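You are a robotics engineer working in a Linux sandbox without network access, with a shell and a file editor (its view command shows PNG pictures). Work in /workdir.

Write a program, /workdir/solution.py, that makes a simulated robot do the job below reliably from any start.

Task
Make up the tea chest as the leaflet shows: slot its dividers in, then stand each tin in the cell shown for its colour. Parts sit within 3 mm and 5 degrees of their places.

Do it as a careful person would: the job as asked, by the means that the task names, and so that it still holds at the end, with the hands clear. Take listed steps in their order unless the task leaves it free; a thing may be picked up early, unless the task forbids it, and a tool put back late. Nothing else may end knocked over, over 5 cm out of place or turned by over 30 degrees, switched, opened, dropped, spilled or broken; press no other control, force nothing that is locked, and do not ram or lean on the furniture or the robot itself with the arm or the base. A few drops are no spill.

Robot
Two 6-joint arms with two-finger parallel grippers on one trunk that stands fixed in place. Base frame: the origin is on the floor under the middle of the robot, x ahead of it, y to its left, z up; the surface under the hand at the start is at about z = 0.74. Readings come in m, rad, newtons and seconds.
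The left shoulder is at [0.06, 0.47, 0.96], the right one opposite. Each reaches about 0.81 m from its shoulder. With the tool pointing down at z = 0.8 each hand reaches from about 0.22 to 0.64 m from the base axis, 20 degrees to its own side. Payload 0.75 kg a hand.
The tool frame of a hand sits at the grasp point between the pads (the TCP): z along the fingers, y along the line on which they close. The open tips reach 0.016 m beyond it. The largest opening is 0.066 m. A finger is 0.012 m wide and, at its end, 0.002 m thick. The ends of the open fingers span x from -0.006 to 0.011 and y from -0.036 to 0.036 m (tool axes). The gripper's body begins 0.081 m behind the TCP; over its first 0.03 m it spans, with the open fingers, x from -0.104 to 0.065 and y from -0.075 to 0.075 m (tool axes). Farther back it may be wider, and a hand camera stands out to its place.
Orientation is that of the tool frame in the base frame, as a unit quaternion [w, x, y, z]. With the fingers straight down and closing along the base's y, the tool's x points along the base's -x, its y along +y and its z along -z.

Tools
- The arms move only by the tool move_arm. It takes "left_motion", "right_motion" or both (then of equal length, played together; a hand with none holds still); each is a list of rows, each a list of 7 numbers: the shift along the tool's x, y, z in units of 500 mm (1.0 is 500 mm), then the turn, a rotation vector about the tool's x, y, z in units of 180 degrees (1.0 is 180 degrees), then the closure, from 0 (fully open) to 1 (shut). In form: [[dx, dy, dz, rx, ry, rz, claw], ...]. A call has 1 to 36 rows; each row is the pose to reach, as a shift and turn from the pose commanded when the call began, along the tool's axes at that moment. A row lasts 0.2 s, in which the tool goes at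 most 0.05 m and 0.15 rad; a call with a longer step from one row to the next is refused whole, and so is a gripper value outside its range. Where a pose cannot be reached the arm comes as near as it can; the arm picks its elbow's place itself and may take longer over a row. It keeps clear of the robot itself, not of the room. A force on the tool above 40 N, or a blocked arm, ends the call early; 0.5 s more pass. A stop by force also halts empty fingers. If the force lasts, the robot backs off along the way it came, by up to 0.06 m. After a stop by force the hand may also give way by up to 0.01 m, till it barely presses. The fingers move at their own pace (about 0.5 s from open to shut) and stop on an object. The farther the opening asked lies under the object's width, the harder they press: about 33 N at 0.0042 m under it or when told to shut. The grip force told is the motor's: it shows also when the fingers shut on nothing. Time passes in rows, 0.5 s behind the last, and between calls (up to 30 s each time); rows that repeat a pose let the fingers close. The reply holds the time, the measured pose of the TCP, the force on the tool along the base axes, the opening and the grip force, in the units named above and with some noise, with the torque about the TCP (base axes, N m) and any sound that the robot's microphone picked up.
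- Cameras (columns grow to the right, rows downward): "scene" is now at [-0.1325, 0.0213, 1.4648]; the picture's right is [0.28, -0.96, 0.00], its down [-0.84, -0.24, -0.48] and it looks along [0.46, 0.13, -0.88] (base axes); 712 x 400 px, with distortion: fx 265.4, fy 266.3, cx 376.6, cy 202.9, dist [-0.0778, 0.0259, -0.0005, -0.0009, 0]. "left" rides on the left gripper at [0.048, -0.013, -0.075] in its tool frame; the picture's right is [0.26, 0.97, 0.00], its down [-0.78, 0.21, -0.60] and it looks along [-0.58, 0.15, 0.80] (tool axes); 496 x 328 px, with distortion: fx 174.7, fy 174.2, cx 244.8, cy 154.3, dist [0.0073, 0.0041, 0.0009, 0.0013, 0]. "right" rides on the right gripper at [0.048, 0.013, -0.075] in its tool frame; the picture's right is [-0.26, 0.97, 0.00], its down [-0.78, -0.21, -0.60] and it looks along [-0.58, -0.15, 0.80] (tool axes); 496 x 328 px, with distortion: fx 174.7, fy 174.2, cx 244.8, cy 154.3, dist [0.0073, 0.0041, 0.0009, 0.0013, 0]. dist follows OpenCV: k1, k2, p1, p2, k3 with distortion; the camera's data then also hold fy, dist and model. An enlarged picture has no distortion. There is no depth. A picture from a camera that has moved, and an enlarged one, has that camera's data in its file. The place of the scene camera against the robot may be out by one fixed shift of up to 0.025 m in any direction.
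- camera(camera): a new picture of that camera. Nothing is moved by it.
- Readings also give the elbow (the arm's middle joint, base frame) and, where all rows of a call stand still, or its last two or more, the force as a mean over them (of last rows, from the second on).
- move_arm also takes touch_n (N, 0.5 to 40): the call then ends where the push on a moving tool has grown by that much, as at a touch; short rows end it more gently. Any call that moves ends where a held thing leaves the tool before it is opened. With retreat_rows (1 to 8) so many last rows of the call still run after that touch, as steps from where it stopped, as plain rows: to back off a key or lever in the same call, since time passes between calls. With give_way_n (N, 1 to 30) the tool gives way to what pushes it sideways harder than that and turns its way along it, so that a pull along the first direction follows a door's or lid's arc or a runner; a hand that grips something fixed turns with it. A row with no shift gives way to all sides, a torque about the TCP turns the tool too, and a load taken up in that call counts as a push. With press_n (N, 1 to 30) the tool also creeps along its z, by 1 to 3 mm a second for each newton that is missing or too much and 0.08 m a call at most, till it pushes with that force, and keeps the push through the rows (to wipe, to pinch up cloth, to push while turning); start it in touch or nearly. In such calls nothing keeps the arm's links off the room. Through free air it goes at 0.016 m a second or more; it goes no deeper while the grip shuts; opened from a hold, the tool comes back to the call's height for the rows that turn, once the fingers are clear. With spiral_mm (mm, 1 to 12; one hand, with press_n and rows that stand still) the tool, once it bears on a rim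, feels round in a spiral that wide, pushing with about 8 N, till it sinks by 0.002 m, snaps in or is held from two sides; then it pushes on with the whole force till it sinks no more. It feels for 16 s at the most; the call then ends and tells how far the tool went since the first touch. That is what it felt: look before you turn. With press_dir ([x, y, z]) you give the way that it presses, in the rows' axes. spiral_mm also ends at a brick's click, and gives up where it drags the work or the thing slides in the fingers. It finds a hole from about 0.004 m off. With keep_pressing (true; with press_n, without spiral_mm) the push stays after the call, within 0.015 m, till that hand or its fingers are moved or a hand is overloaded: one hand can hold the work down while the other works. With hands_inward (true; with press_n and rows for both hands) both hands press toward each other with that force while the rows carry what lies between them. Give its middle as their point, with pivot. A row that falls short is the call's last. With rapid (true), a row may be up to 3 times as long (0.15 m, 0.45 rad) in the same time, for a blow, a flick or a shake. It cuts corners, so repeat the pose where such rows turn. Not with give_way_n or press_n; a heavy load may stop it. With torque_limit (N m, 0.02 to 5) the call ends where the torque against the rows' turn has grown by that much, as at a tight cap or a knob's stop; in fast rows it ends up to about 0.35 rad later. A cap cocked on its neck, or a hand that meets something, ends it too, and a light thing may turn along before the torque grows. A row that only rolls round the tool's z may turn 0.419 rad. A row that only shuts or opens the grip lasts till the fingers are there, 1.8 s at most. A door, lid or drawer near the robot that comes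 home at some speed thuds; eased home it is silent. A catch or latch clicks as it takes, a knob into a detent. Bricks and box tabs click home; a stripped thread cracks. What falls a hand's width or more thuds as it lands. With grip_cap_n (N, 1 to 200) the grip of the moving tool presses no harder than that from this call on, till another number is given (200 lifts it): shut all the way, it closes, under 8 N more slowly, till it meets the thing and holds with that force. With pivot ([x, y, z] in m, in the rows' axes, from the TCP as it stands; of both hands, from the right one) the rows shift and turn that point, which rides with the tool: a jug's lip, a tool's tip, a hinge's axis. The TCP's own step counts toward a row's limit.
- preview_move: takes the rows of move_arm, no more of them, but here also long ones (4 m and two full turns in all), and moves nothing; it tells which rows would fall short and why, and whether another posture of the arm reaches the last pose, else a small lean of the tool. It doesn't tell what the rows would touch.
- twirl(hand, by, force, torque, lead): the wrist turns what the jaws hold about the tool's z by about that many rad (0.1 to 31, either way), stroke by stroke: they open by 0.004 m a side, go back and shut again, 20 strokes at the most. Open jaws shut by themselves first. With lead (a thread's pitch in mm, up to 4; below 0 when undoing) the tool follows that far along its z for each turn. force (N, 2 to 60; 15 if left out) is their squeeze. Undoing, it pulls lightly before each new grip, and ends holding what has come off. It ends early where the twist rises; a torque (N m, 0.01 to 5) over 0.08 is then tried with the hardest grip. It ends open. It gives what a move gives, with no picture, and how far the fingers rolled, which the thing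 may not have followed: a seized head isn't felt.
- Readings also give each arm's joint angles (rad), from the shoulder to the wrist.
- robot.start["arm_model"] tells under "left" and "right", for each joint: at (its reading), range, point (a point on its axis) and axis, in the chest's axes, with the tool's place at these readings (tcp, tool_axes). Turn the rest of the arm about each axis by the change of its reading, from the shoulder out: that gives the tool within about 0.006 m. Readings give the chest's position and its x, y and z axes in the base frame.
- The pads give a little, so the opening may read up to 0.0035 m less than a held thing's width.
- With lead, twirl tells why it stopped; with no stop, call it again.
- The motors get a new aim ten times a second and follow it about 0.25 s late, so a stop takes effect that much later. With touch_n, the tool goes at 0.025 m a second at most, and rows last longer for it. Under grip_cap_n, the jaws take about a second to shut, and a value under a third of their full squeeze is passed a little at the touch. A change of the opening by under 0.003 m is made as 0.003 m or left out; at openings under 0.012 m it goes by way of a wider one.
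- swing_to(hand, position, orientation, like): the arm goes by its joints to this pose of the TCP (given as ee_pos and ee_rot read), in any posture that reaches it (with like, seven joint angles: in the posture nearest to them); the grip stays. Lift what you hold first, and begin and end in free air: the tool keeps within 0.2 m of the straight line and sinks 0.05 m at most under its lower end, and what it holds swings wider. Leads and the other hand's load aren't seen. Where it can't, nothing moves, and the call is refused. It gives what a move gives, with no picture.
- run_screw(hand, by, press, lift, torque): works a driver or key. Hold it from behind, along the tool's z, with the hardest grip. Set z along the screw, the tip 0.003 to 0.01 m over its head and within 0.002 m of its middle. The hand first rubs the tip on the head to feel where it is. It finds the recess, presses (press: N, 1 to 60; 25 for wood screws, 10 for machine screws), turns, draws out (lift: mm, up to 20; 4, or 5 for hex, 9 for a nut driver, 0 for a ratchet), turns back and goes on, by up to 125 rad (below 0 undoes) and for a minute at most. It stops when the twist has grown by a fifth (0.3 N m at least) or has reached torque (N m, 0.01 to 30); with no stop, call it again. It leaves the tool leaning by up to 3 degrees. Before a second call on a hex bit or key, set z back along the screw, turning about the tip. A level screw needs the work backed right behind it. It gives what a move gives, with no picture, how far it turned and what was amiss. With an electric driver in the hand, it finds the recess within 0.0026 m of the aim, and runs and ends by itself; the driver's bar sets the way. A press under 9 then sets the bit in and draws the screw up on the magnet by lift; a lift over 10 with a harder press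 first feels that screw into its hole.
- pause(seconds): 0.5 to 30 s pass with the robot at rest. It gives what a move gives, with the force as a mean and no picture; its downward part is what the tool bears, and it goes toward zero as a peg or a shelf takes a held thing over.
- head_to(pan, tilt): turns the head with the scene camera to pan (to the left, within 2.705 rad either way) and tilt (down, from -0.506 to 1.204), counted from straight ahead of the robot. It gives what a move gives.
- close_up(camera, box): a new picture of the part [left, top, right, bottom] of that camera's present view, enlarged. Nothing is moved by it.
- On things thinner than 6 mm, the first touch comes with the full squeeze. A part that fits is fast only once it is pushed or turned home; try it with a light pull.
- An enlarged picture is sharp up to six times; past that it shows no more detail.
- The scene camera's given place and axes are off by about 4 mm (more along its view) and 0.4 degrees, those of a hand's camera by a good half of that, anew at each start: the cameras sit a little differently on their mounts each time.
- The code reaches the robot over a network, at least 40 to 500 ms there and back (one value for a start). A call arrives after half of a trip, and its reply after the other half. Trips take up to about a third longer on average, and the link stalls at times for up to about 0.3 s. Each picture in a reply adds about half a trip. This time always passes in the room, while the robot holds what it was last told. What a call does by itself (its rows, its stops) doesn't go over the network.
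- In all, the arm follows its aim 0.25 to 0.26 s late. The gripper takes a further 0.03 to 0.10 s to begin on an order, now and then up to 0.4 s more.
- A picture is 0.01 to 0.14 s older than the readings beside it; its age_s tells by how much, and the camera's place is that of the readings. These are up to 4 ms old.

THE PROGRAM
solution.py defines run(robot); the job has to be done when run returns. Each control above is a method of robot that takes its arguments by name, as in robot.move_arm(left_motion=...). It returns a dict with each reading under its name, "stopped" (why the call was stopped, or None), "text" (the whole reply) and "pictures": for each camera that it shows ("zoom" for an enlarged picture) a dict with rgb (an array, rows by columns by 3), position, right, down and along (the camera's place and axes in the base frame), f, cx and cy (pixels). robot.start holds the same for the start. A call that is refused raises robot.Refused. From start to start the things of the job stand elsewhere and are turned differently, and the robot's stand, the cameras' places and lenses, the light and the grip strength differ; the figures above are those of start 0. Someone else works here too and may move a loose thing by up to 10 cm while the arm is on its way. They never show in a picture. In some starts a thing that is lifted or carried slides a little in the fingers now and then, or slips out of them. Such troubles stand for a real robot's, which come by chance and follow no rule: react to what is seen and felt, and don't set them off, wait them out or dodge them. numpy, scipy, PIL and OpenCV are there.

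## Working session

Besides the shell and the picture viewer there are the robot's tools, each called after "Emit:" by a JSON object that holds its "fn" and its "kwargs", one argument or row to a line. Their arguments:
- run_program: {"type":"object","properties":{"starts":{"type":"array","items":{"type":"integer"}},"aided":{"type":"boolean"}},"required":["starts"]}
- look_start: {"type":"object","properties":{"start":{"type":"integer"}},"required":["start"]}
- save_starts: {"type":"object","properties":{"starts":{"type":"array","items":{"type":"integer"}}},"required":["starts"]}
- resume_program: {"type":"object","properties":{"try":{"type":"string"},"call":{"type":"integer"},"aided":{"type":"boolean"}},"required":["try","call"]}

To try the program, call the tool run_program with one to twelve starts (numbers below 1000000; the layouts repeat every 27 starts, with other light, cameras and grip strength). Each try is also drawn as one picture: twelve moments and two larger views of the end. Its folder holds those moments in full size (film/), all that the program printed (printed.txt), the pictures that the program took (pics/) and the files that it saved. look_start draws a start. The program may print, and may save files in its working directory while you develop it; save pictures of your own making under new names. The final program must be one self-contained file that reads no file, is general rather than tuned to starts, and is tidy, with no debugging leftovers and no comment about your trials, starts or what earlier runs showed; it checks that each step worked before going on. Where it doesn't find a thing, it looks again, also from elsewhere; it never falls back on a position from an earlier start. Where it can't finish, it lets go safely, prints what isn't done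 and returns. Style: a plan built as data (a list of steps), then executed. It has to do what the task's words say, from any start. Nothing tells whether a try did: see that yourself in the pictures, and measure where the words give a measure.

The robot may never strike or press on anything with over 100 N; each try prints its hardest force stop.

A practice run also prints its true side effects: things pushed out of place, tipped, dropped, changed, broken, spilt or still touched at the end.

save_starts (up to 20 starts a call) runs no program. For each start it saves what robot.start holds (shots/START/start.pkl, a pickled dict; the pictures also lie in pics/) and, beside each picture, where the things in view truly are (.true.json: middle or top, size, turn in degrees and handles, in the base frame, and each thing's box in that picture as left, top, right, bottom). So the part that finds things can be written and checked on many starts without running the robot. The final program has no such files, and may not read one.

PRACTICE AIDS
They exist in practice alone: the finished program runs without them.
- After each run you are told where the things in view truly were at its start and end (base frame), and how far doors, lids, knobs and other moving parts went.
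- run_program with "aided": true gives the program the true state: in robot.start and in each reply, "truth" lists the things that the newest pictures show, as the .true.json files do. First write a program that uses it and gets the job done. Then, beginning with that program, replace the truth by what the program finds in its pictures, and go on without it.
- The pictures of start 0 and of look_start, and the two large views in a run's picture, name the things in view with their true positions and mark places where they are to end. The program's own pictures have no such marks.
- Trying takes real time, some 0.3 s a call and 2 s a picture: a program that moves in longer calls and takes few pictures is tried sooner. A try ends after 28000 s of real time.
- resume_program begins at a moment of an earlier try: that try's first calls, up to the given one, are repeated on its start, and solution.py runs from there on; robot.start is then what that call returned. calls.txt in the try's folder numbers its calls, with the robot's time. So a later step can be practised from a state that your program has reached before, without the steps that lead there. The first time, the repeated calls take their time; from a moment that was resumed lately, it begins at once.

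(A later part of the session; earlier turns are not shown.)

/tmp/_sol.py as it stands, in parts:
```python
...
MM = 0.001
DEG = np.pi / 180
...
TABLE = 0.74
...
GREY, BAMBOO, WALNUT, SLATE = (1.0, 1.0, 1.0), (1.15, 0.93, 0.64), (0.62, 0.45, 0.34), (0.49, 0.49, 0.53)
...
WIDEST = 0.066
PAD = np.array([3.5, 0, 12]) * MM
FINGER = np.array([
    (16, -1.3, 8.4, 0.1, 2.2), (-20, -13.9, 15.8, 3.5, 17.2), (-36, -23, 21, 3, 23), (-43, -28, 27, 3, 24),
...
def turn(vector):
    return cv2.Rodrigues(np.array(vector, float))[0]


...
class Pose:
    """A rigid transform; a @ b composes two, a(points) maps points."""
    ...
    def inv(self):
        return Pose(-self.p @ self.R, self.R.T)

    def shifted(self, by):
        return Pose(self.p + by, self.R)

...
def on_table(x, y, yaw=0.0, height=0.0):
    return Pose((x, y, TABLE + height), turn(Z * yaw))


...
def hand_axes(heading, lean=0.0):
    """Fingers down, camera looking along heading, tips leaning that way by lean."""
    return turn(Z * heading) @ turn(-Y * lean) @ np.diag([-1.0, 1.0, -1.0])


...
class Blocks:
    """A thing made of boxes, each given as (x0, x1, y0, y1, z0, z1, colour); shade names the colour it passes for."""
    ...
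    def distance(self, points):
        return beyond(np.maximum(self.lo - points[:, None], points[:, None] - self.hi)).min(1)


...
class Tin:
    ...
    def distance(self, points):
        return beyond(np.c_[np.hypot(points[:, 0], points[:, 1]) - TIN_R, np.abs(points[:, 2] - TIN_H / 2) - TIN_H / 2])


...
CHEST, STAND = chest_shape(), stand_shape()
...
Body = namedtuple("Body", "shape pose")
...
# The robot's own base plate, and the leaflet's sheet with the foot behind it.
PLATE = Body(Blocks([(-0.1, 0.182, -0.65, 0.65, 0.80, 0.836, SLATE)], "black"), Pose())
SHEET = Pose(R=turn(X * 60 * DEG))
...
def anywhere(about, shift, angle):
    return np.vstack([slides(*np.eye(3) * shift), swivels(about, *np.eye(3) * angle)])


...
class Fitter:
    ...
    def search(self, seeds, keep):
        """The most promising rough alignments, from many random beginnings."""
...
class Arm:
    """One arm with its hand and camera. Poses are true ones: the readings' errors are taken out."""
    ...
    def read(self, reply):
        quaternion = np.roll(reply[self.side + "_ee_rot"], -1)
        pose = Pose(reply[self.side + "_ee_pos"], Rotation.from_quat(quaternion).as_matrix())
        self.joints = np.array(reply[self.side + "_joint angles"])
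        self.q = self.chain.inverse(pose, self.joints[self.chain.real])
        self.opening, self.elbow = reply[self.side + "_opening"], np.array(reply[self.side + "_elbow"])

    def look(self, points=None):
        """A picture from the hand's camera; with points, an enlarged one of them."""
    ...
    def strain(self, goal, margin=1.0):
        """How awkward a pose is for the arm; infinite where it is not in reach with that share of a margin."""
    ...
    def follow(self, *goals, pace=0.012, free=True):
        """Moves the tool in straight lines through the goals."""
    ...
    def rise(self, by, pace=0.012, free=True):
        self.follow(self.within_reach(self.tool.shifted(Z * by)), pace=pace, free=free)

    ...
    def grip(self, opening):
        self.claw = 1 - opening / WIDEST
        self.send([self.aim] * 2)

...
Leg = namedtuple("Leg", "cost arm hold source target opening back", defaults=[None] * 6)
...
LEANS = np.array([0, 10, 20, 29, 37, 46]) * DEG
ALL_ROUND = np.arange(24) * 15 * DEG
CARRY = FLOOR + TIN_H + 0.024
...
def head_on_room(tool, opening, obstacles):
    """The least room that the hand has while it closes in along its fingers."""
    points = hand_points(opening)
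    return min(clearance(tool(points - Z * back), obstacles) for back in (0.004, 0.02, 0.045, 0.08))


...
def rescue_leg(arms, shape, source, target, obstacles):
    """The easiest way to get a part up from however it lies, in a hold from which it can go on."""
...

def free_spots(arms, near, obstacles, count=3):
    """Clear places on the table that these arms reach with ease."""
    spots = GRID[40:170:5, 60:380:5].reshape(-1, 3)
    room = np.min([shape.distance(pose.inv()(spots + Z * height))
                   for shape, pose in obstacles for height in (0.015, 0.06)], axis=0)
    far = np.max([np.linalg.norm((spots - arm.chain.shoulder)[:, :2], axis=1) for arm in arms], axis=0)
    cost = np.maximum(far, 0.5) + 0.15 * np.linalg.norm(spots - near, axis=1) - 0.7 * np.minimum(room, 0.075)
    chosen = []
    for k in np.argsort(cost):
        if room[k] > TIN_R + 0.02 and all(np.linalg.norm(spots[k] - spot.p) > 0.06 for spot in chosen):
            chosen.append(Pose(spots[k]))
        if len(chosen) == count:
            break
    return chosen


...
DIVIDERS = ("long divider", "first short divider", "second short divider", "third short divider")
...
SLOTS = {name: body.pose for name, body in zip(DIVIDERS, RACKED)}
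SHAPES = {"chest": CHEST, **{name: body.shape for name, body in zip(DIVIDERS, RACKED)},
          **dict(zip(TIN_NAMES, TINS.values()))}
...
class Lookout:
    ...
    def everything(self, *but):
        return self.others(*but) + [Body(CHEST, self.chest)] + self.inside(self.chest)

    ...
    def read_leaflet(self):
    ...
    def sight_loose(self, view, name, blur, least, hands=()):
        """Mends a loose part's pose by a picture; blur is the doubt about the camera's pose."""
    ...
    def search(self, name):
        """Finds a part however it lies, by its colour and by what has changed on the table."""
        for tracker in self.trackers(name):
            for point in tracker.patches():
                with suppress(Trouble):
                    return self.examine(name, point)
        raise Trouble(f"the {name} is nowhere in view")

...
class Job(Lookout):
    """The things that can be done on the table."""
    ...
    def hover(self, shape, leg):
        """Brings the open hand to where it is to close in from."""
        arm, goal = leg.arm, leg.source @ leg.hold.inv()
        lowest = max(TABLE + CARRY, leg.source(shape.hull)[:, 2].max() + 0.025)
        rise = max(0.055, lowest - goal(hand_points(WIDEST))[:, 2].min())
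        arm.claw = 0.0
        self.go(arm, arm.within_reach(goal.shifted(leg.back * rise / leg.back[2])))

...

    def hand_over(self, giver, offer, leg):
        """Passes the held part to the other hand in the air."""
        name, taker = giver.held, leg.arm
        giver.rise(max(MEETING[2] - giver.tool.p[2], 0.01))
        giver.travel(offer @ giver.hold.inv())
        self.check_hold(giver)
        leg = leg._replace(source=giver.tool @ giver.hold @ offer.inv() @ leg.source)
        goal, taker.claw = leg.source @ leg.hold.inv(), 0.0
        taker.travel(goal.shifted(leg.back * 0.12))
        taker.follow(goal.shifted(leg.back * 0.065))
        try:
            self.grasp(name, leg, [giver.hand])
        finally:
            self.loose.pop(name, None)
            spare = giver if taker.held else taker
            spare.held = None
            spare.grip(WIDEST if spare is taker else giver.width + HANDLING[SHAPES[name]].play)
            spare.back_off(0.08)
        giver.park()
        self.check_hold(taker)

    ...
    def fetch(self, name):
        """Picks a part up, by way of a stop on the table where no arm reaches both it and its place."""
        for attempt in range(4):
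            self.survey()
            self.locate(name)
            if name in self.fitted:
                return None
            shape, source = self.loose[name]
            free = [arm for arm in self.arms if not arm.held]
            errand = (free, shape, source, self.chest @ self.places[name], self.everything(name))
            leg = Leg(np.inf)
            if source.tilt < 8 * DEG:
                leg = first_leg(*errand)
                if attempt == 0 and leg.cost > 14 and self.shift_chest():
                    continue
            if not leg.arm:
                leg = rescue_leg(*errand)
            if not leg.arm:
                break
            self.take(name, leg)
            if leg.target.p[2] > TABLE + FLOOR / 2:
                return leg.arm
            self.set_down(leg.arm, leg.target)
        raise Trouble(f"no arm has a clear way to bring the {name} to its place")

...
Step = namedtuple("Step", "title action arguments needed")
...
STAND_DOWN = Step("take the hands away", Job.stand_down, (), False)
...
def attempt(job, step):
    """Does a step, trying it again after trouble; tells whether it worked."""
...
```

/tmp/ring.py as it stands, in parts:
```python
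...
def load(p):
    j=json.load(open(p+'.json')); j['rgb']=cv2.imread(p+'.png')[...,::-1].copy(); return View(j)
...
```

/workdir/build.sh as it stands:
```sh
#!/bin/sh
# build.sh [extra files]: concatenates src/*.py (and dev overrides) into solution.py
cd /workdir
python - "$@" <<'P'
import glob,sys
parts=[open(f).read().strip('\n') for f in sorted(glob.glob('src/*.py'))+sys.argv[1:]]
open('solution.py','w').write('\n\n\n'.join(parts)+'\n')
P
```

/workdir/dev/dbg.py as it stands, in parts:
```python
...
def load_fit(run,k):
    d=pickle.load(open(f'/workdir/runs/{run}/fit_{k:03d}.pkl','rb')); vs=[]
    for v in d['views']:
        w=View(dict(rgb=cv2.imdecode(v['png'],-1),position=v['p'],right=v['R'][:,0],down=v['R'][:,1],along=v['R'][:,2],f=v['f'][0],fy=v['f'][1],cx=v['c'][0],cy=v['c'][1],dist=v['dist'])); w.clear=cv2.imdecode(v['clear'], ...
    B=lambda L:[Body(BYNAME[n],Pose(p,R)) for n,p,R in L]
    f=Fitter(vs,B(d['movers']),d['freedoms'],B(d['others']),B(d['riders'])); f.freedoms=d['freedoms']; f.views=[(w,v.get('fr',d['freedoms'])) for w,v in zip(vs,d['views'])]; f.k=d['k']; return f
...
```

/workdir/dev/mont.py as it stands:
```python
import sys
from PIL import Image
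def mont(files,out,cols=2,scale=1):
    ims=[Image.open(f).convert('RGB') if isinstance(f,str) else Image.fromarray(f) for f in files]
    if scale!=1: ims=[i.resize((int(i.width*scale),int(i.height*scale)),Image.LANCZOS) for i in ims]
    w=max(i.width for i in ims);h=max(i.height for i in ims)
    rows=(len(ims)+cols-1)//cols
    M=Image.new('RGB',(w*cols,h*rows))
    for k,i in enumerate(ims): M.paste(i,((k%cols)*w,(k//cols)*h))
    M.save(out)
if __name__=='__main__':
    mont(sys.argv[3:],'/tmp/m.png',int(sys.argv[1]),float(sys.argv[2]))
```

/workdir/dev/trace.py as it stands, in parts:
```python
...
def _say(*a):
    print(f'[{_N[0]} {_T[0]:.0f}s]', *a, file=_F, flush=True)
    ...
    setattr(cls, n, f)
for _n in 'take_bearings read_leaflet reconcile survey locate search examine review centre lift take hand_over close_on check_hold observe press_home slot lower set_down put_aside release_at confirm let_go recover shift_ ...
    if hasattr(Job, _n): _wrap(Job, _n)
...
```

View /tmp/m.png

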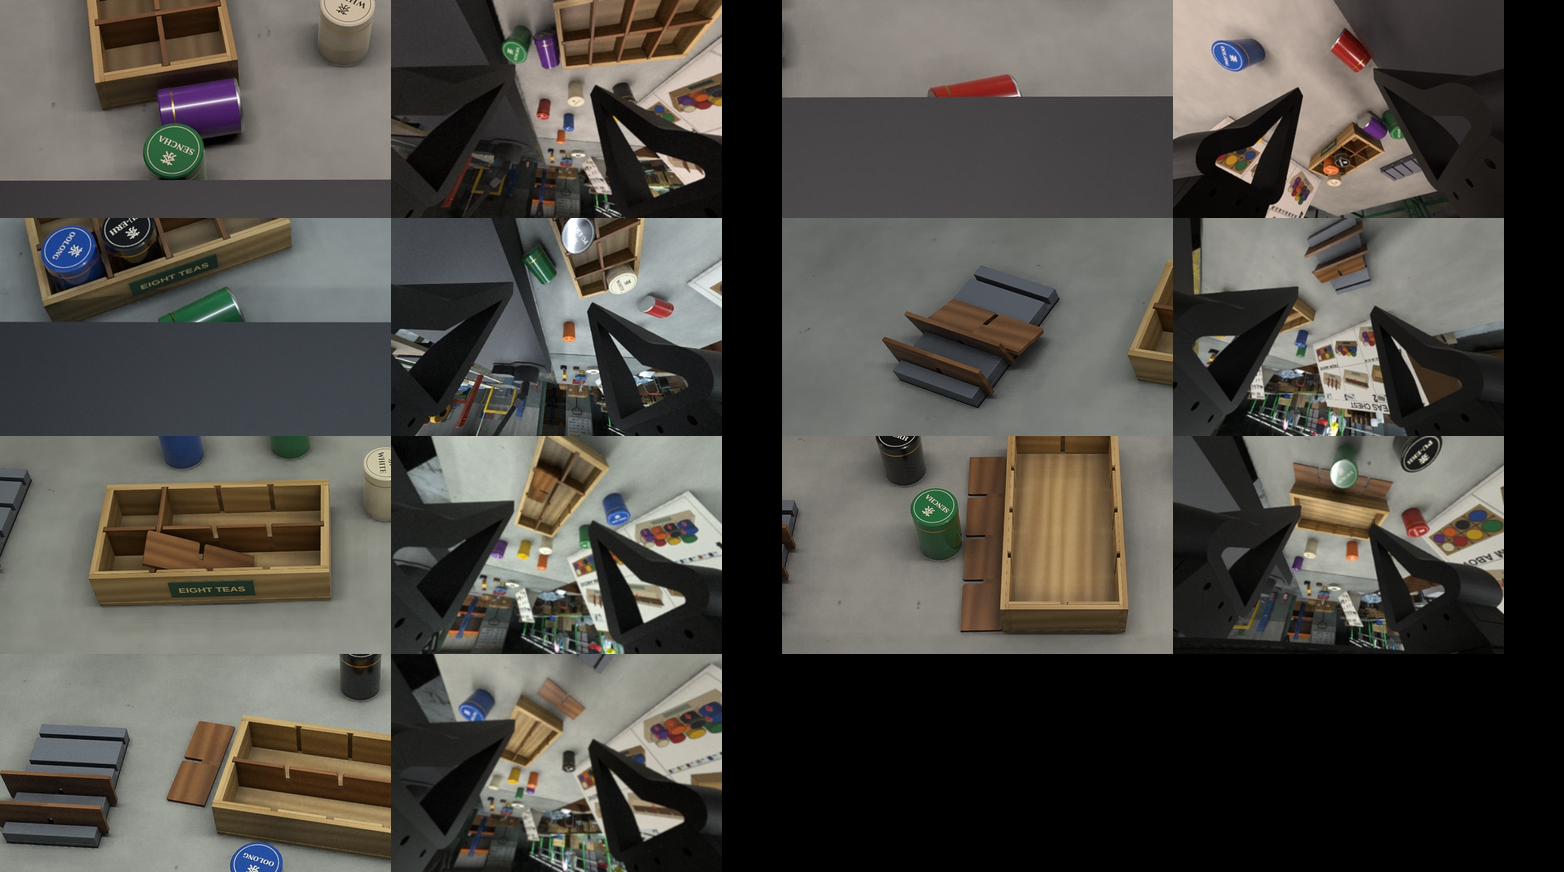

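```bash
cd /workdir
python - <<'E'
import sys; sys.path.insert(0,'dev'); from ed import *
sub(A,"PAD = np.array([3.5, 0, 12]) * MM\n","PAD, TIP = np.array([(3.5, 0, 12), (3.5, 0, 16)]) * MM\n")
sub(B,"PLATE = Body(Blocks([(-0.1, 0.182, -0.65, 0.65, 0.80, 0.836, SLATE)], \"black\"), Pose())",
 "PLATE = Body(Blocks([(-0.1, 0.182, -0.65, 0.65, 0.80, 0.836, SLATE), (-0.1, 0.171, -0.65, 0.65, TABLE, 0.80, SLATE)],\n                    \"black\"), Pose())")
sub(P,'''def free_spots(''','''def coaxing_leg(arms, shape, source, obstacles):
    """The way for shut fingertips, set on top of a part that lies on the table, to draw it toward the open."""
    skin = source(shape.skin[:, 0])

    def crowding(way):
        return sum(np.exp(-other.distance(pose.inv()(skin + share * way)) / 0.015).mean()
                   for other, pose in obstacles for share in (0.3, 1))

    way = min((turn(Z * angle) @ X * 0.04 for angle in ALL_ROUND), key=crowding)
    top = np.r_[source(shape.centre)[:2], skin[:, 2].max()] - way / 4
    best = Leg(np.inf)
    for heading, lean in product(ALL_ROUND[::2], LEANS) if skin[:, 2].min() < TABLE + 0.002 else ():
        axes = hand_axes(heading, lean)
        tool = Pose(top - axes @ TIP, axes)
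        room = min(head_on_room(pose, 0, obstacles) for pose in (tool, tool.shifted(way)))
        for arm in arms if room > 0.002 else ():
            cost = max(arm.strain(tool.shifted(by)) for by in (way, 0, -0.1 * axes[:, 2])) + 0.02 / room + 4 * lean ** 2
            if cost < best.cost:
                best = Leg(cost, arm, tool.inv() @ source, source, source.shifted(way), 0.0, -axes[:, 2])
    return best


def free_spots(''')
sub(H,'''    def hand_over(self''','''    def coax(self, name, leg):
        """Sets the shut fingertips on a part that no hand can get round, and draws it a little way."""
        arm = leg.arm
        self.hover(SHAPES[name], leg)
        start = self.sight_loose(arm.look(), name, anywhere(arm.tool.p, 1.2 * MM, 0.3 * DEG), 0.2) @ leg.hold.inv()
        end = start.shifted(leg.target.p - leg.source.p)
        del self.loose[name]
        arm.grip(leg.opening)
        arm.follow(start.shifted(leg.back * 0.012), pace=0.006)
        arm.follow(start, start.shifted(-Z * 0.005), end.shifted(-Z * 0.005), end.shifted(Z * 0.01), pace=0.002, free=False)
        arm.rise(CARRY)

    def hand_over(self''')
sub(H,'''            if not leg.arm:
                leg = rescue_leg(*errand)
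            if not leg.arm:
                break
''','''            if not leg.arm:
                leg = rescue_leg(*errand)
            if not leg.arm:
                leg = coaxing_leg(free, shape, source, self.everything(name))
                if not leg.arm:
                    break
                self.coax(name, leg)
                continue
''')
E
sed -i "s/centre lift take hand_over/centre lift take coax hand_over/" dev/trace.py
cat > dev/mkresume.py <<'E'
# mkresume.py RUN CALL 'NAME' [n racked]: build a solution that picks up a try at that call (arms parked) and puts that part in
import sys,re,pickle,base64,subprocess,numpy as np
run,call,name=sys.argv[1],int(sys.argv[2]),sys.argv[3]
L=[l for l in open(f'runs/{run}/trace.txt') if l.startswith('[') and int(l[1:].split()[0])<=call]
nums=lambda s:[float(x) for x in re.findall(r'-?\d+\.?\d*',s.split('] ',1)[1])]
o=nums([l for l in L if '] offsets' in l][-1]); c=nums([l for l in L if 'mine chest' in l][-1])[:4]
st=nums([l for l in L if 'scan slate' in l or 'scan walnut' in l][-1])[1:]
done=sorted({re.search(r'CONFIRM \w+ (.*)',l).group(1).strip() for l in L if 'CONFIRM' in l}-{name})
start=pickle.load(open(f'shots/{int(run.split("start")[1])%27}/start.pkl','rb'))
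S=dict(o=o,c=c,st=st,done=done,name=name,start={k:start[k] for k in('arm_model','chest position','chest axes')})
open('/tmp/resume.py','w').write('''
import base64 as _b64
_S = _pk.loads(_b64.b64decode(%r))
def _real_run(robot):
    robot.start = {**robot.start, **_S['start']}
    job = Job(robot); o = np.array(_S['o'])
    for k, arm in enumerate(job.arms):
        arm.offsets = o[6*k:6*k+6] / 1e3; arm.mount = arm.mount.shifted(o[12+3*k:15+3*k] / 1e3); arm.aim = arm.q
    at = o[18:21] / 1e3; R = turn(o[25:28] * DEG); job.mend = Pose(at - R @ (at - o[22:25] / 1e3), R)
    job.chest = on_table(_S['c'][0] / 1e3, _S['c'][1] / 1e3, _S['c'][3] * DEG)
    job.read_leaflet()
    job.loose['stand'] = Body(STAND, on_table(_S['st'][0] / 1e3, _S['st'][1] / 1e3, _S['st'][2] * DEG))
    job.fitted = {n: Body(SHAPES[n], job.places[n]) for n in _S['done']}
    job.loose.update({n: Body(SHAPES[n], job.loose['stand'].pose @ SLOTS[n]) for n in DIVIDERS if n not in _S['done'] + [_S['name']]})
    ok = attempt(job, Step('x', Job.put_in, (_S['name'],), False)); _say('RESULT', ok)
    attempt(job, STAND_DOWN)
TRIES = 2
_run1 = run
def run(robot):
    _run1(robot); raise SystemExit(1)
'''%base64.b64encode(pickle.dumps(S)))
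subprocess.run(['./build.sh','dev/trace.py','/tmp/resume.py']); print(done,c,st)
E
cat > /tmp/t.py <<'E'
import sys,re,time; sys.path.insert(0,'dev')
from dbg import *
class R: pass
for run,ln in (('033_start5',651),('033_start5',1188),('033_start9',1165),('032_start10',340),('032_start2',526),('032_start4',154),('032_start7',366)):
    L=open(f'runs/{run}/trace.txt').read().split('\n')[:ln]
    k=[int(re.search(r'fit(\d+)',m).group(1)) for m in L if re.search(r'fit\d+ \w+ v[2-4]',m)][-1]
    f=load_fit(run,k); r=R(); r.start=pickle.load(open(f'shots/{int(run.split("start")[1])%27}/start.pkl','rb')); arms=[Arm(r,'left'),Arm(r,'right')]
    shape,pose=f.movers[0]; t=time.time(); leg=coaxing_leg(arms,shape,pose,f.others)
    print(run,L[-1].split()[0],pose(shape.centre), leg.arm and (leg.arm.side,round(leg.cost,1),(leg.target.p-pose.p)*1e3,leg.back),round(time.time()-t,1))
E
python /tmp/t.py
```

```text
033_start5 [312 [0.27 0.04 0.76] ('left', np.float64(1.1), array([-10.35, -38.64,   0.  ]), array([-0., -0.,  1.])) 0.8
033_start5 [588 [ 0.2  -0.14  0.76] ('right', np.float64(4.0), array([40.,  0.,  0.]), array([ 0.48, -0.  ,  0.87])) 0.4
033_start9 [607 [0.2  0.09 0.76] ('left', np.float64(2.8), array([ 20.  , -34.64,   0.  ]), array([ 0.34, -0.  ,  0.94])) 0.6
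032_start10 [170 [0.4  0.37 0.74] None 0.5
032_start2 [267 [0.43 0.17 0.74] None 0.8
032_start4 [69 [0.37 0.08 0.74] None 0.6
032_start7 [183 [0.47 0.16 0.74] ('left', np.float64(2.7), array([34.64, 20.  ,  0.  ]), array([-0., -0.,  1.])) 0.8
```

```bash
cd /workdir && python - <<'E'
import sys; sys.path.insert(0,'dev'); from ed import *
cut(P,'''    top = np.r_[source(shape.centre)[:2], skin[:, 2].max()] - way / 4''','''def free_spots(''','''    top = np.r_[source(shape.centre)[:2], skin[:, 2].max()] - way / 4
    along, best = source.R[:, np.ptp(shape.hull, axis=0).argmax()] * shape.radius, Leg(np.inf)
    for aside, heading, lean in product((0, -0.5, 0.5), ALL_ROUND[::2], LEANS):
        axes = hand_axes(heading, lean)
        tool = Pose(top + aside * along - axes @ TIP, axes)
        room = min(head_on_room(pose, 0, obstacles) for pose in (tool, tool.shifted(way)))
        for arm in arms if room > 0.002 and skin[:, 2].min() < TABLE + 0.002 else ():
            cost = max(arm.strain(tool.shifted(by)) for by in (way, 0, -0.1 * axes[:, 2]))
            cost += 0.02 / room + 4 * lean ** 2 + 4 * abs(aside)
            if cost < best.cost:
                best = Leg(cost, arm, tool.inv() @ source, source, source.shifted(way), 0.0, -axes[:, 2])
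    return best


''')
E
grep -n "def free_spots" src/f_plan.py; python /tmp/t.py; grep -n "^\[\(30[0-9]\|31[0-2]\) " runs/033_start5/trace.txt | grep -E " [lr] n|PUT_IN|SEARCH" | cut -c1-60 | tail -4
```

```text
187:def free_spots(arms, near, obstacles, count=3):
033_start5 [312 [0.27 0.04 0.76] ('left', np.float64(1.1), array([-10.35, -38.64,   0.  ]), array([-0., -0.,  1.])) 2.0
033_start5 [588 [ 0.2  -0.14  0.76] ('right', np.float64(4.0), array([40.,  0.,  0.]), array([ 0.48, -0.  ,  0.87])) 1.0
033_start9 [607 [0.2  0.09 0.76] ('left', np.float64(2.8), array([ 20.  , -34.64,   0.  ]), array([ 0.34, -0.  ,  0.94])) 1.6
032_start10 [170 [0.4  0.37 0.74] None 1.3
032_start2 [267 [0.43 0.17 0.74] None 2.1
032_start4 [69 [0.37 0.08 0.74] ('left', np.float64(7.4), array([-34.64,  20.  ,   0.  ]), array([-0.17,  0.3 ,  0.94])) 1.6
032_start7 [183 [0.47 0.16 0.74] ('left', np.float64(2.7), array([34.64, 20.  ,  0.  ]), array([-0., -0.,  1.])) 1.9
631:[304 522s]     l n18 free err [-1.    0.09 -2.44] [-0.04
632:[306 527s]     l n20 free err [-1.59 -0.55  1.32] [-0.21
633:[309 537s]     l n39 free err [-0.97  0.4   1.06] [0.29 
653:[312 537s] PUT_IN purple tin
```

```bash
cd /workdir && python - <<'E'
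s=open('dev/mkresume.py').read()
head,rest=s.split("run,call,name=sys.argv[1],int(sys.argv[2]),sys.argv[3]\n")
body,tail=rest.split("open('/tmp/resume.py'")
body=''.join('    '+l+'\n' for l in body.strip().split('\n'))
s=head+"ALL=[]\nfor case in sys.argv[1:]:\n    run,call,name=case.split(':'); call=int(call)\n"+body+"    S['t']=float([l.split()[1] for l in open(f'runs/{run}/calls.txt') if l.split()[0]==str(call)][0]); ALL.append(S); print(run,S['t'],len(done),c,st)\nopen('/tmp/resume.py'"+tail
s=s.replace("_S = _pk.loads","_ALL = _pk.loads").replace("    robot.start = {","    _S = min(_ALL, key=lambda s: abs(s['t'] - robot.start['time_s']))\n    robot.start = {").replace("pickle.dumps(S)","pickle.dumps(ALL)").replace("; print(done,c,st)","")
open('dev/mkresume.py','w').write(s)
E
python dev/mkresume.py "033_start5:311:purple tin" "033_start5:587:red tin" "033_start9:606:green tin" "032_start4:68:long divider" "032_start7:182:first short divider" && python -c "import solution"; for x in 033_start5:311 033_start5:587 033_start9:606 032_start4:68 032_start7:182; do grep -B3 "^${x#*:} " runs/${x%:*}/calls.txt | tr '\n' ';'; echo; done
```

```text
033_start5 537.2 4 [406.23, 91.95, 740.0, 10.8] [300.0, 318.0, -81.0]
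033_start5 1006.3 7 [406.03, 92.29, 740.0, 10.8] [300.0, 318.0, -85.0]
033_start9 1013.9 7 [306.92, 142.1, 740.0, -68.2] [279.0, 384.0, -66.0]
032_start4 163.8 0 [372.49, 3.47, 740.0, -0.1] [336.0, 330.0, -90.0]
032_start7 336.8 1 [418.72, 17.85, 740.0, 80.1] [435.0, 291.0, -93.0]
308 535.4 s move_arm;309 536.7 s move_arm;310 536.9 s close_up;311 537.2 s close_up;
584 1000.2 s camera;585 1005.9 s move_arm;586 1006.1 s close_up;587 1006.3 s close_up;
603 1007.6 s camera;604 1013.7 s move_arm;605 1013.8 s close_up;606 1013.9 s close_up;
65 161.3 s move_arm;66 162.8 s move_arm;67 163.1 s close_up;68 163.8 s close_up;
179 328.5 s camera;180 336.5 s move_arm;181 336.6 s close_up;182 336.8 s close_up;
```

Emit:
{"fn": "resume_program", "kwargs": {
  "try": "033_start5",
  "call": 311,
  "aided": true
}}

```text
start 5: the program crashed; ended at 740 s after 105 calls; force stops 0; side effects: none; picture: runs/035_start5/film.png
truly, at the start (base frame, m): bamboo tea chest middle [0.409, 0.089, 0.763], turned 11.0 degrees; long divider middle [0.349, 0.32, 0.766], turned -85.0 degrees; short divider middle [0.241, 0.311, 0.766], turned -85.0 degrees; short divider middle [0.277, 0.314, 0.766], turned -85.0 degrees; short divider middle [0.313, 0.317, 0.766], turned -85.0 degrees; green tea tin middle [0.215, 0.048, 0.773], turned 3.0 degrees; yellow tea tin middle [0.496, -0.151, 0.773], turned 73.0 degrees; red tea tin middle [0.25, -0.177, 0.773], turned 21.0 degrees; cream tea tin middle [0.349, -0.079, 0.773], turned 60.0 degrees; blue tea tin middle [0.349, -0.268, 0.773], turned 37.0 degrees; black tea tin middle [0.483, -0.077, 0.773], turned 71.0 degrees; orange tea tin middle [0.327, -0.45, 0.773], turned -59.0 degrees; purple tea tin middle [0.473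, -0.325, 0.773], turned 8.0 degrees; divider stand middle [0.295, 0.315, 0.749], turned -85.0 degrees; leaflet middle [0.679, -0.028, 0.873], turned -97.0 degrees
truly, at the end (base frame, m): bamboo tea chest middle [0.405, 0.091, 0.763], turned 11.0 degrees; long divider middle [0.405, 0.092, 0.767], turned 11.0 degrees; short divider middle [0.457, 0.101, 0.767], turned -79.0 degrees; short divider middle [0.405, 0.091, 0.767], turned -79.0 degrees; short divider middle [0.353, 0.081, 0.767], turned -79.0 degrees; green tea tin middle [0.214, 0.059, 0.773], turned 65.0 degrees; yellow tea tin middle [0.496, -0.151, 0.773], turned 73.0 degrees; red tea tin middle [0.25, -0.177, 0.773], turned 21.0 degrees; cream tea tin middle [0.349, -0.079, 0.773], turned 60.0 degrees; blue tea tin middle [0.349, -0.268, 0.773], turned 37.0 degrees; black tea tin middle [0.483, -0.077, 0.773], turned 71.0 degrees; orange tea tin middle [0.327, -0.45, 0.773], turned -59.0 degrees; purple tea tin middle [0.487, 0.08, 0.78], turned 37.0 degrees; divider stand middle [0.295, 0.315, 0.749], turned -85.0 degrees; black roller middle [0.26, -0.86, 0.752], turned -90.0 degrees
```

Emit:
{"fn": "resume_program", "kwargs": {
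  "try": "032_start7",
  "call": 182,
  "aided": true
}}

```text
start 7: the program crashed; ended at 580 s after 123 calls; force stops 0; side effects: none; picture: runs/036_start7/film.png
truly, at the start (base frame, m): bamboo tea chest middle [0.444, 0.002, 0.763], turned 96.0 degrees; long divider middle [0.489, 0.286, 0.766], turned -94.0 degrees; short divider middle [0.381, 0.292, 0.766], turned -94.0 degrees; short divider middle [0.417, 0.29, 0.766], turned -94.0 degrees; short divider middle [0.453, 0.288, 0.766], turned -94.0 degrees; green tea tin middle [0.491, -0.473, 0.773], turned -96.0 degrees; yellow tea tin middle [0.424, -0.228, 0.773], turned -92.0 degrees; red tea tin middle [0.308, -0.2, 0.773], turned 70.0 degrees; cream tea tin middle [0.346, -0.367, 0.773], turned 57.0 degrees; blue tea tin middle [0.303, 0.086, 0.773], turned 70.0 degrees; black tea tin middle [0.578, -0.005, 0.773], turned -39.0 degrees; orange tea tin middle [0.511, -0.227, 0.773], turned -26.0 degrees; purple tea tin middle [0.526, -0.323, 0.773], turned -34.0 degrees; divider stand middle [0.435, 0.289, 0.749], turned -94.0 degrees; leaflet middle [0.746, 0.107, 0.873], turned -91.0 degrees
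truly, at the end (base frame, m): bamboo tea chest middle [0.417, 0.014, 0.763], turned 80.0 degrees; long divider middle [0.417, 0.014, 0.767], turned -100.0 degrees; short divider middle [0.381, 0.293, 0.766], turned -94.0 degrees; short divider middle [0.417, 0.29, 0.766], turned -94.0 degrees; short divider middle [0.407, -0.038, 0.767], turned 170.0 degrees; green tea tin middle [0.491, -0.473, 0.773], turned -96.0 degrees; yellow tea tin middle [0.424, -0.228, 0.773], turned -92.0 degrees; red tea tin middle [0.308, -0.2, 0.773], turned 70.0 degrees; cream tea tin middle [0.346, -0.367, 0.773], turned 57.0 degrees; blue tea tin middle [0.303, 0.086, 0.773], turned 70.0 degrees; black tea tin middle [0.578, -0.005, 0.773], turned -39.0 degrees; orange tea tin middle [0.511, -0.227, 0.773], turned -26.0 degrees; purple tea tin middle [0.526, -0.323, 0.773], turned -34.0 degrees
```

Emit:
{"fn": "resume_program", "kwargs": {
  "try": "033_start5",
  "call": 587,
  "aided": true
}}

```text
start 5: the program crashed; ended at 1167 s after 91 calls; force stops 0; side effects: none; picture: runs/037_start5/film.png
truly, at the start (base frame, m): bamboo tea chest middle [0.409, 0.089, 0.763], turned 11.0 degrees; long divider middle [0.349, 0.32, 0.766], turned -85.0 degrees; short divider middle [0.241, 0.311, 0.766], turned -85.0 degrees; short divider middle [0.277, 0.314, 0.766], turned -85.0 degrees; short divider middle [0.313, 0.317, 0.766], turned -85.0 degrees; green tea tin middle [0.215, 0.048, 0.773], turned 3.0 degrees; yellow tea tin middle [0.496, -0.151, 0.773], turned 73.0 degrees; red tea tin middle [0.25, -0.177, 0.773], turned 21.0 degrees; cream tea tin middle [0.349, -0.079, 0.773], turned 60.0 degrees; blue tea tin middle [0.349, -0.268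, 0.773], turned 37.0 degrees; black tea tin middle [0.483, -0.077, 0.773], turned 71.0 degrees; orange tea tin middle [0.327, -0.45, 0.773], turned -59.0 degrees; purple tea tin middle [0.473, -0.325, 0.773], turned 8.0 degrees; divider stand middle [0.295, 0.315, 0.749], turned -85.0 degrees; leaflet middle [0.679, -0.028, 0.873], turned -97.0 degrees
truly, at the end (base frame, m): bamboo tea chest middle [0.405, 0.091, 0.763], turned 11.0 degrees; long divider middle [0.405, 0.091, 0.767], turned 11.0 degrees; short divider middle [0.458, 0.101, 0.767], turned -79.0 degrees; short divider middle [0.405, 0.091, 0.767], turned -79.0 degrees; short divider middle [0.353, 0.081, 0.767], turned -79.0 degrees; green tea tin middle [0.215, 0.059, 0.773], turned 65.0 degrees; yellow tea tin middle [0.496, -0.151, 0.773], turned 73.0 degrees; red tea tin middle [0.426, 0.123, 0.78], turned 38.0 degrees; cream tea tin middle [0.478, 0.133, 0.78], turned 84.0 degrees; blue tea tin middle [0.349, -0.268, 0.773], turned 37.0 degrees; black tea tin middle [0.384, 0.06, 0.78], turned 67.0 degrees; orange tea tin middle [0.435, 0.07, 0.78], turned -54.0 degrees; purple tea tin middle [0.275, 0.045, 0.763], turned -171.0 degrees; divider stand middle [0.295, 0.315, 0.749], turned -85.0 degrees
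```

Emit:
{"fn": "resume_program", "kwargs": {
  "try": "033_start9",
  "call": 606,
  "aided": true
}}

```text
start 9: the program crashed; ended at 1213 s after 104 calls; force stops 0; side effects: none; picture: runs/038_start9/film.png
truly, at the start (base frame, m): bamboo tea chest middle [0.311, 0.138, 0.763], turned -68.0 degrees; long divider middle [0.327, 0.405, 0.766], turned -66.0 degrees; short divider middle [0.229, 0.36, 0.766], turned -66.0 degrees; short divider middle [0.262, 0.375, 0.766], turned -66.0 degrees; short divider middle [0.294, 0.39, 0.766], turned -66.0 degrees; green tea tin middle [0.461, -0.334, 0.773], turned -53.0 degrees; yellow tea tin middle [0.519, -0.179, 0.773], turned 177.0 degrees; red tea tin middle [0.414, -0.06, 0.773], turned 70.0 degrees; cream tea tin middle [0.269, -0.067, 0.773], turned 18.0 degrees; blue tea tin middle [0.588, -0.088, 0.773], turned -136.0 degrees; black tea tin middle [0.222, -0.23, 0.773], turned -98.0 degrees; orange tea tin middle [0.278, -0.162, 0.773], turned 5.0 degrees; purple tea tin middle [0.388, -0.163, 0.773], turned 144.0 degrees; divider stand middle [0.278, 0.383, 0.749], turned -66.0 degrees; leaflet middle [0.696, 0.198, 0.873], turned -107.0 degrees
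truly, at the end (base frame, m): bamboo tea chest middle [0.311, 0.144, 0.763], turned -67.0 degrees; long divider middle [0.312, 0.144, 0.767], turned -67.0 degrees; short divider middle [0.332, 0.095, 0.767], turned 23.0 degrees; short divider middle [0.312, 0.144, 0.767], turned 22.0 degrees; short divider middle [0.291, 0.192, 0.767], turned 23.0 degrees; green tea tin middle [0.305, 0.227, 0.78], turned 94.0 degrees; yellow tea tin middle [0.519, -0.179, 0.773], turned 177.0 degrees; red tea tin middle [0.502, -0.035, 0.763], turned -112.0 degrees; cream tea tin middle [0.367, 0.081, 0.78], turned -52.0 degrees; blue tea tin middle [0.256, 0.206, 0.78], turned 156.0 degrees; black tea tin middle [0.277, 0.158, 0.78], turned 133.0 degrees; orange tea tin middle [0.278, -0.162, 0.773], turned 5.0 degrees; purple tea tin middle [0.388, -0.163, 0.773], turned 144.0 degrees; divider stand middle [0.277, 0.382, 0.749], turned -66.0 degrees; black roller middle [0.26, -0.76, 0.752], turned -90.0 degrees; rusty roller middle [0.36, -0.77, 0.752], turned -90.0 degrees
```

Emit:
{"fn": "resume_program", "kwargs": {
  "try": "032_start4",
  "call": 68,
  "aided": true
}}

```text
start 4: the program crashed; ended at 560 s after 151 calls; force stops 0; side effects: none; picture: runs/039_start4/film.png
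truly, at the start (base frame, m): bamboo tea chest middle [0.37, 0.0, 0.763], turned 0.0 degrees; long divider middle [0.386, 0.327, 0.766], turned -90.0 degrees; short divider middle [0.278, 0.327, 0.766], turned -90.0 degrees; short divider middle [0.314, 0.327, 0.766], turned -90.0 degrees; short divider middle [0.35, 0.327, 0.766], turned -90.0 degrees; green tea tin middle [0.359, 0.123, 0.773], turned 51.0 degrees; yellow tea tin middle [0.628, -0.209, 0.773], turned -147.0 degrees; red tea tin middle [0.564, 0.033, 0.773], turned -38.0 degrees; cream tea tin middle [0.301, -0.184, 0.773], turned 30.0 degrees; blue tea tin middle [0.625, -0.11, 0.773], turned 95.0 degrees; black tea tin middle [0.455, 0.173, 0.773], turned -114.0 degrees; orange tea tin middle [0.455, -0.154, 0.773], turned 20.0 degrees; purple tea tin middle [0.232, -0.361, 0.773], turned -43.0 degrees; divider stand middle [0.332, 0.327, 0.749], turned -90.0 degrees
truly, at the end (base frame, m): bamboo tea chest middle [0.369, -0.003, 0.763], turned 1.0 degrees; long divider middle [0.369, -0.002, 0.767], turned -179.0 degrees; short divider middle [0.278, 0.327, 0.766], turned -90.0 degrees; short divider middle [0.314, 0.327, 0.766], turned -90.0 degrees; short divider middle [0.35, 0.327, 0.766], turned -90.0 degrees; green tea tin middle [0.359, 0.131, 0.773], turned 48.0 degrees; yellow tea tin middle [0.628, -0.209, 0.773], turned -147.0 degrees; red tea tin middle [0.564, 0.033, 0.773], turned -38.0 degrees; cream tea tin middle [0.301, -0.184, 0.773], turned 30.0 degrees; blue tea tin middle [0.625, -0.11, 0.773], turned 95.0 degrees; black tea tin middle [0.455, 0.173, 0.773], turned -114.0 degrees; orange tea tin middle [0.455, -0.154, 0.773], turned 20.0 degrees; purple tea tin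 middle [0.232, -0.361, 0.773], turned -43.0 degrees; divider stand middle [0.332, 0.327, 0.749], turned -90.0 degrees; black roller middle [0.26, -0.81, 0.752], turned -90.0 degrees; rusty roller middle [0.36, -0.82, 0.752], turned -90.0 degrees
```

```bash
cd /workdir; for d in runs/03[5-9]_*; do echo == $d; grep -E "TROUBLE|STOPPED|Error|HAND_OVER|found|COAX|RESULT|TAKE" $d/trace.txt | grep -v "not stand in its cell" | sed 's/  */ /g' | cut -c1-150; done
```

```text
== runs/035_start5
[24 572s] found [273.18 44.48 762.6 ] tilt 90 axis [-0.18 0.98 0. ] [([0.271, 0.043, 0.763], 90)]
[24 572s] COAX purple tin left cost 1.1 lean 90 grip [26.6 4.27 42.04] back [-0. -0. 1.]
[48 635s] found [257.32 12.83 762.6 ] tilt 90 axis [-0.1 1. 0. ] [([0.256, 0.011, 0.763], 90)]
[48 635s] TAKE purple tin right cost 3.4 lean 105 grip [ 3.86 0. 16. ] back [ 0.03 -0.26 0.97]
[60 661s] HAND_OVER right left cost 5.4 lean 20 grip [ 3.87 0. 49. ] back [0.06 0.8 0.6 ]
[103 733s] RESULT True
== runs/036_start7
[11 342s] TROUBLE the first short divider is not where it was expected
[23 367s] TROUBLE the first short divider is not there
[33 395s] found [467.64 162.75 742. ] tilt 90 axis [-0.2 -0.98 -0. ] [([0.468, 0.159, 0.742], 90)]
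[33 395s] COAX first short divider left cost 2.7 lean 90 grip [ 7.47 -6. 26.65] back [-0. -0. 1.]
[44 427s] TROUBLE the first short divider is not where it was expected
[56 452s] found [500.58 174.43 742. ] tilt 90 axis [-0.22 -0.97 0. ] [([0.501, 0.171, 0.742], 90)]
[56 452s] TAKE first short divider left cost 5.6 lean 90 grip [22. -1. 20.] back [0. 0. 1.]
[68 478s] HAND_OVER left right cost 5.9 lean 10 grip [-31. 0. 26.] back [-0.29 -0.6 0.74]
[119 561s] RESULT True
== runs/037_start5
[24 1041s] found [243.17 -26.02 762.6 ] tilt 90 axis [-0.9 -0.44 0. ] [([0.242, -0.027, 0.763], 90)]
[24 1041s] TAKE red tin right cost 3.9 lean 90 grip [-4. 0. 28.] back [ 0.11 -0.23 0.97]
[36 1072s] HAND_OVER right left cost 5.0 lean 0 grip [-0.5 0. 53.5] back [-0.29 0.59 0.75]
[89 1160s] RESULT True
== runs/038_start9
[23 1041s] found [201.92 91.57 762.6 ] tilt 90 axis [-0.48 0.87 0. ] [([0.207, 0.089, 0.763], 90)]
[23 1041s] COAX green tin left cost 2.9 lean 100 grip [26.36 1.02 42.34] back [ 0.34 -0. 0.94]
[48 1103s] found [217.09 52.98 762.6 ] tilt 90 axis [-0.48 0.88 0. ] [([0.222, 0.05, 0.763], 90)]
[48 1103s] TAKE green tin right cost 5.4 lean 135 grip [-2.83 0. 16. ] back [ 0.34 -0.62 0.71]
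[61 1135s] HAND_OVER right left cost 7.1 lean 0 grip [-0.5 0. 49. ] back [-0.06 0.86 0.5 ]
[102 1204s] RESULT True
== runs/039_start4
[11 170s] TROUBLE the long divider is not where it was expected
[23 203s] TROUBLE the long divider is not there
[34 239s] found [367.33 84.75 742. ] tilt 90 axis [-0.02 1. 0. ] [([0.365, 0.082, 0.742], 90)]
[34 239s] COAX long divider left cost 7.5 lean 73 grip [46.29 5.76 16.04] back [-0.17 0.3 0.94]
[45 283s] TROUBLE the long divider is not where it was expected
[58 316s] found [338.56 91.41 742. ] tilt 90 axis [0.07 1. 0. ] [([0.337, 0.088, 0.742], 90)]
[58 316s] COAX long divider left cost 4.6 lean 90 grip [-44.38 -6. 18.06] back [-0. -0. 1.]
[69 361s] TROUBLE the long divider is not where it was expected
[82 394s] found [306.09 95.44 742. ] tilt 90 axis [0.09 1. 0. ] [([0.304, 0.092, 0.742], 90)]
[82 394s] TAKE long divider left cost 7.5 lean 90 grip [-82. -1. 20.] back [ 0.21 -0.02 0.98]
[95 432s] HAND_OVER left right cost 4.4 lean 10 grip [-15. 0. 26.] back [ 0.02 -0.62 0.78]
[146 537s] RESULT True
```

```bash
cd /workdir && rm -rf dev/src_039 && cp -r src dev/src_039 && sed -n 160,190p src/f_plan.py && sed -n 1,149p src/b_shapes.py
```

```text
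            best = min(best, leg._replace(cost=leg.cost + onward / 3), key=lambda leg: leg.cost)
    return best


def coaxing_leg(arms, shape, source, obstacles):
    """The way for shut fingertips, set on top of a part that lies on the table, to draw it toward the open."""
    skin = source(shape.skin[:, 0])

    def crowding(way):
        return sum(np.exp(-other.distance(pose.inv()(skin + share * way)) / 0.015).mean()
                   for other, pose in obstacles for share in (0.3, 1))

    way = min((turn(Z * angle) @ X * 0.04 for angle in ALL_ROUND), key=crowding)
    top = np.r_[source(shape.centre)[:2], skin[:, 2].max()] - way / 4
    along, best = source.R[:, np.ptp(shape.hull, axis=0).argmax()] * shape.radius, Leg(np.inf)
    for aside, heading, lean in product((0, -0.5, 0.5), ALL_ROUND[::2], LEANS):
        axes = hand_axes(heading, lean)
        tool = Pose(top + aside * along - axes @ TIP, axes)
        room = min(head_on_room(pose, 0, obstacles) for pose in (tool, tool.shifted(way)))
        for arm in arms if room > 0.002 and skin[:, 2].min() < TABLE + 0.002 else ():
            cost = max(arm.strain(tool.shifted(by)) for by in (way, 0, -0.1 * axes[:, 2]))
            cost += 0.02 / room + 4 * lean ** 2 + 4 * abs(aside)
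            if cost < best.cost:
                best = Leg(cost, arm, tool.inv() @ source, source, source.shifted(way), 0.0, -axes[:, 2])
    return best


def free_spots(arms, near, obstacles, count=3):
    """Clear places on the table that these arms reach with ease."""
    spots = GRID[40:170:5, 60:380:5].reshape(-1, 3)
    room = np.min([shape.distance(pose.inv()(spots + Z * height))
# ---------------------------------------------------------------- shapes

# Points a millimetre apart on a shape's edges and printed lines. Ink is a line's colour (zero for an edge);
# bulge tells how far a curved surface may stand out before its outline.
Outline = namedtuple("Outline", "points directions serial ink bulge")


def ring(radius, height, count=8):
    angle = np.arange(count) * 2 * np.pi / count
    return np.c_[radius * np.cos(angle), radius * np.sin(angle), np.full(count, height)]


def pointings(step, lowest, highest):
    """Turns that take x to directions spread evenly between two elevations."""
    return [turn(Z * heading) @ turn(-Y * rise) for rise in np.arange(lowest, highest + 1e-6, step)
            for heading in np.linspace(0, 2 * np.pi, int(2 * np.pi * np.cos(rise) / step) + 1, endpoint=False)]


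def beyond(excess):
    """The distance from a solid, below zero inside it, from how far a point is beyond each of its bounds."""
    return np.linalg.norm(np.maximum(excess, 0), axis=-1) + np.minimum(excess.max(-1), 0)


class Blocks:
    """A thing made of boxes, each given as (x0, x1, y0, y1, z0, z1, colour); shade names the colour it passes for."""

    def __init__(self, boxes, shade=None):
        self.shade = shade
        self.spans = np.sort(np.array([b[:6] for b in boxes]).reshape(-1, 3, 2), axis=2)
        self.lo, self.hi = self.spans[..., 0], self.spans[..., 1]
        self.colours = np.array([b[6] for b in boxes])
        self.centre = (self.lo.min(0) + self.hi.max(0)) / 2
        self.radius = np.linalg.norm(self.hi.max(0) - self.centre)
        self.hull = np.array(list(product(*zip(self.lo.min(0), self.hi.max(0)))))

    @cached_property
    def samples(self):
        found = {}
        for span in self.spans:
            for axis in range(3):
                u, v = (axis + 1) % 3, (axis + 2) % 3
                for k in range(int(np.ceil(span[axis, 0] / MM - 0.4)), int(span[axis, 1] / MM + 1000.4) - 1000):
                    for a in span[u]:
                        for b in span[v]:
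                            point = np.zeros(3)
                            point[[axis, u, v]] = (k + 0.5) * MM, a, b
                            found[tuple(np.round(point, 5))] = (*point, axis, k)
        rows = np.array(list(found.values()))
        return Outline(rows[:, :3], np.eye(3)[rows[:, 3].astype(int)], rows[:, 4].astype(int),
                       np.zeros((len(rows), 3)), np.zeros(len(rows)))

    def edges(self, eye):
        return self.samples

    def hit(self, eye, rays):
        """Range, face number and colour of what each ray meets."""
        inverse = 1 / np.where(np.abs(rays) < 1e-9, 1e-9, rays)[:, None]
        a, b = (self.lo - eye) * inverse, (self.hi - eye) * inverse
        near = np.minimum(a, b)
        entry = near.max(2)
        entry = np.where((entry < np.maximum(a, b).min(2)) & (entry > 0), entry, np.inf)
        box, row = entry.argmin(1), np.arange(len(rays))
        axis = near[row, box].argmax(1)
        plane = np.where(rays[row, axis] > 0, self.lo[box, axis], self.hi[box, axis])
        face = np.round(plane * 1e4).astype(int) * 3 + axis
        return entry[row, box], face, self.colours[box] * np.where(axis == 2, 1.0, 0.65)[:, None]

    def distance(self, points):
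        return beyond(np.maximum(self.lo - points[:, None], points[:, None] - self.hi)).min(1)


def between(ends, gaps, width):
    """The stretches that are left of -ends..ends once gaps of that width are cut out."""
    marks = [-ends] + [g + s * width / 2 for g in sorted(gaps) for s in (-1, 1)] + [ends]
    return list(zip(marks[::2], marks[1::2]))


class Divider(Blocks):
    """A notched board. Its skin is points with their normals; its attitudes are the ways that it may come to lie."""

    def __init__(self, length, notches, notched_half, whole_half):
        self.length, self.notches, t = length, notches, BOARD_T / 2
        boxes = [(-length / 2, length / 2, -t, t, *whole_half, WALNUT)]
        boxes += [(x0, x1, -t, t, *notched_half, WALNUT) for x0, x1 in between(length / 2, notches, GROOVE_W)]
        super().__init__(boxes, "brown")
        self.skin = np.array([[(x * length, side * t, z * BOARD_H), side * Y]
                              for x in np.linspace(-0.45, 0.45, 12) for z in (0.15, 0.5, 0.85) for side in (-1, 1)])
        self.attitudes = [R @ turn(X * roll) for R in pointings(0.014 / length, 0, np.arcsin(0.1 / length))
                          for roll in np.arange(8) * np.pi / 8]


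class Tin:
    """A cylinder with a bare base, a ring printed on its lid and a gold band round it."""

    centre = Z * TIN_H / 2
    radius = np.hypot(TIN_R, TIN_H / 2)
    hull = np.vstack([ring(TIN_R, 0, 24), ring(TIN_R, TIN_H, 24)])
    skin = np.array([[out * TIN_R + Z * z, out] for out in ring(1, 0, 12) for z in np.linspace(0.007, 0.06, 5)]
                    + [[point, Z] for point in ring(0.015, TIN_H, 10)])
    attitudes = [R @ turn(Y * np.pi / 2) for R in pointings(10 * DEG, -np.pi / 2, np.pi / 2)]

    def __init__(self, shade):
        self.shade, self.colour = shade, np.array(TIN_COLOURS[shade])
        self.ink = DARK_INK if self.colour[1] > 1 else LIGHT_INK

    def edges(self, eye):
        circle, plain = ring(1, 0, 144), (0, 0, 0)
        facing = circle @ eye - TIN_R
        curves = [(circle[facing < 0] if eye[2] > TIN_H else circle, TIN_R, TIN_BRIM, plain),
                  (circle, TIN_R, TIN_SEAM, plain), (circle, LID_RING, TIN_H, self.ink),
                  (circle[facing > 0.4 * facing.max()], TIN_R, TIN_BAND, GOLD)]
        rows = [np.c_[arc * radius + Z * height, np.cross(Z, arc), np.tile([*ink, 0.002], (len(arc), 1))]
                for arc, radius, height, ink in curves]
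        spread = np.arccos(min(1.0, TIN_R / (np.hypot(eye[0], eye[1]) + 1e-9)))
        for side in np.arctan2(eye[1], eye[0]) + np.array([-spread, spread]):
            rows.append([(TIN_R * np.cos(side), TIN_R * np.sin(side), k * MM, *Z, *plain, 0.012) for k in range(3, 64)])
        rows = np.vstack(rows)
        return Outline(rows[:, :3], rows[:, 3:6], np.arange(len(rows)), rows[:, 6:9], rows[:, 9])

    def hit(self, eye, rays):
        a = (rays[:, :2] ** 2).sum(1) + 1e-12
        b = rays[:, :2] @ eye[:2]
        root = b * b - a * (eye[:2] @ eye[:2] - TIN_R ** 2)
        half = np.sqrt(np.maximum(root, 0))
        caps = (np.array([TIN_SEAM, TIN_BRIM]) - eye[2]) / np.where(np.abs(rays[:, 2:]) < 1e-9, 1e-9, rays[:, 2:])
        side, cap = (-b - half) / a, caps.min(1)
        entry = np.maximum(side, cap)
        met = (root > 0) & (entry > 0) & (entry < np.minimum((half - b) / a, caps.max(1)))
        end = (cap > side).astype(int)
        colours = np.array([0.75 * self.colour, self.colour if eye[2] > TIN_SEAM else SILVER])
        return np.where(met, entry, np.inf), end, colours[end]

    def distance(self, points):
        return beyond(np.c_[np.hypot(points[:, 0], points[:, 1]) - TIN_R, np.abs(points[:, 2] - TIN_H / 2) - TIN_H / 2])


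def chest_shape():
    a, b = CHEST_L / 2, CHEST_W / 2
    shell = WALL - GROOVE_DEPTH
    boxes = [(-a, a, -b, b, 0, FLOOR, np.multiply(BAMBOO, 0.88))]
    for s in (-1, 1):
        boxes.append((-a, a, s * b, s * (b - shell), FLOOR, RIM, BAMBOO))
        boxes.append((s * a, s * (a - shell), -b, b, FLOOR, RIM, BAMBOO))
        for x0, x1 in between(a - WALL, (-PITCH, 0, PITCH), GROOVE_W):
            boxes.append((x0, x1, s * (b - shell), s * (b - WALL), FLOOR, RIM, BAMBOO))
        for y0, y1 in between(b - shell, (0,), GROOVE_W):
            boxes.append((s * (a - shell), s * (a - WALL), y0, y1, FLOOR, RIM, BAMBOO))
    return Blocks(boxes)
```

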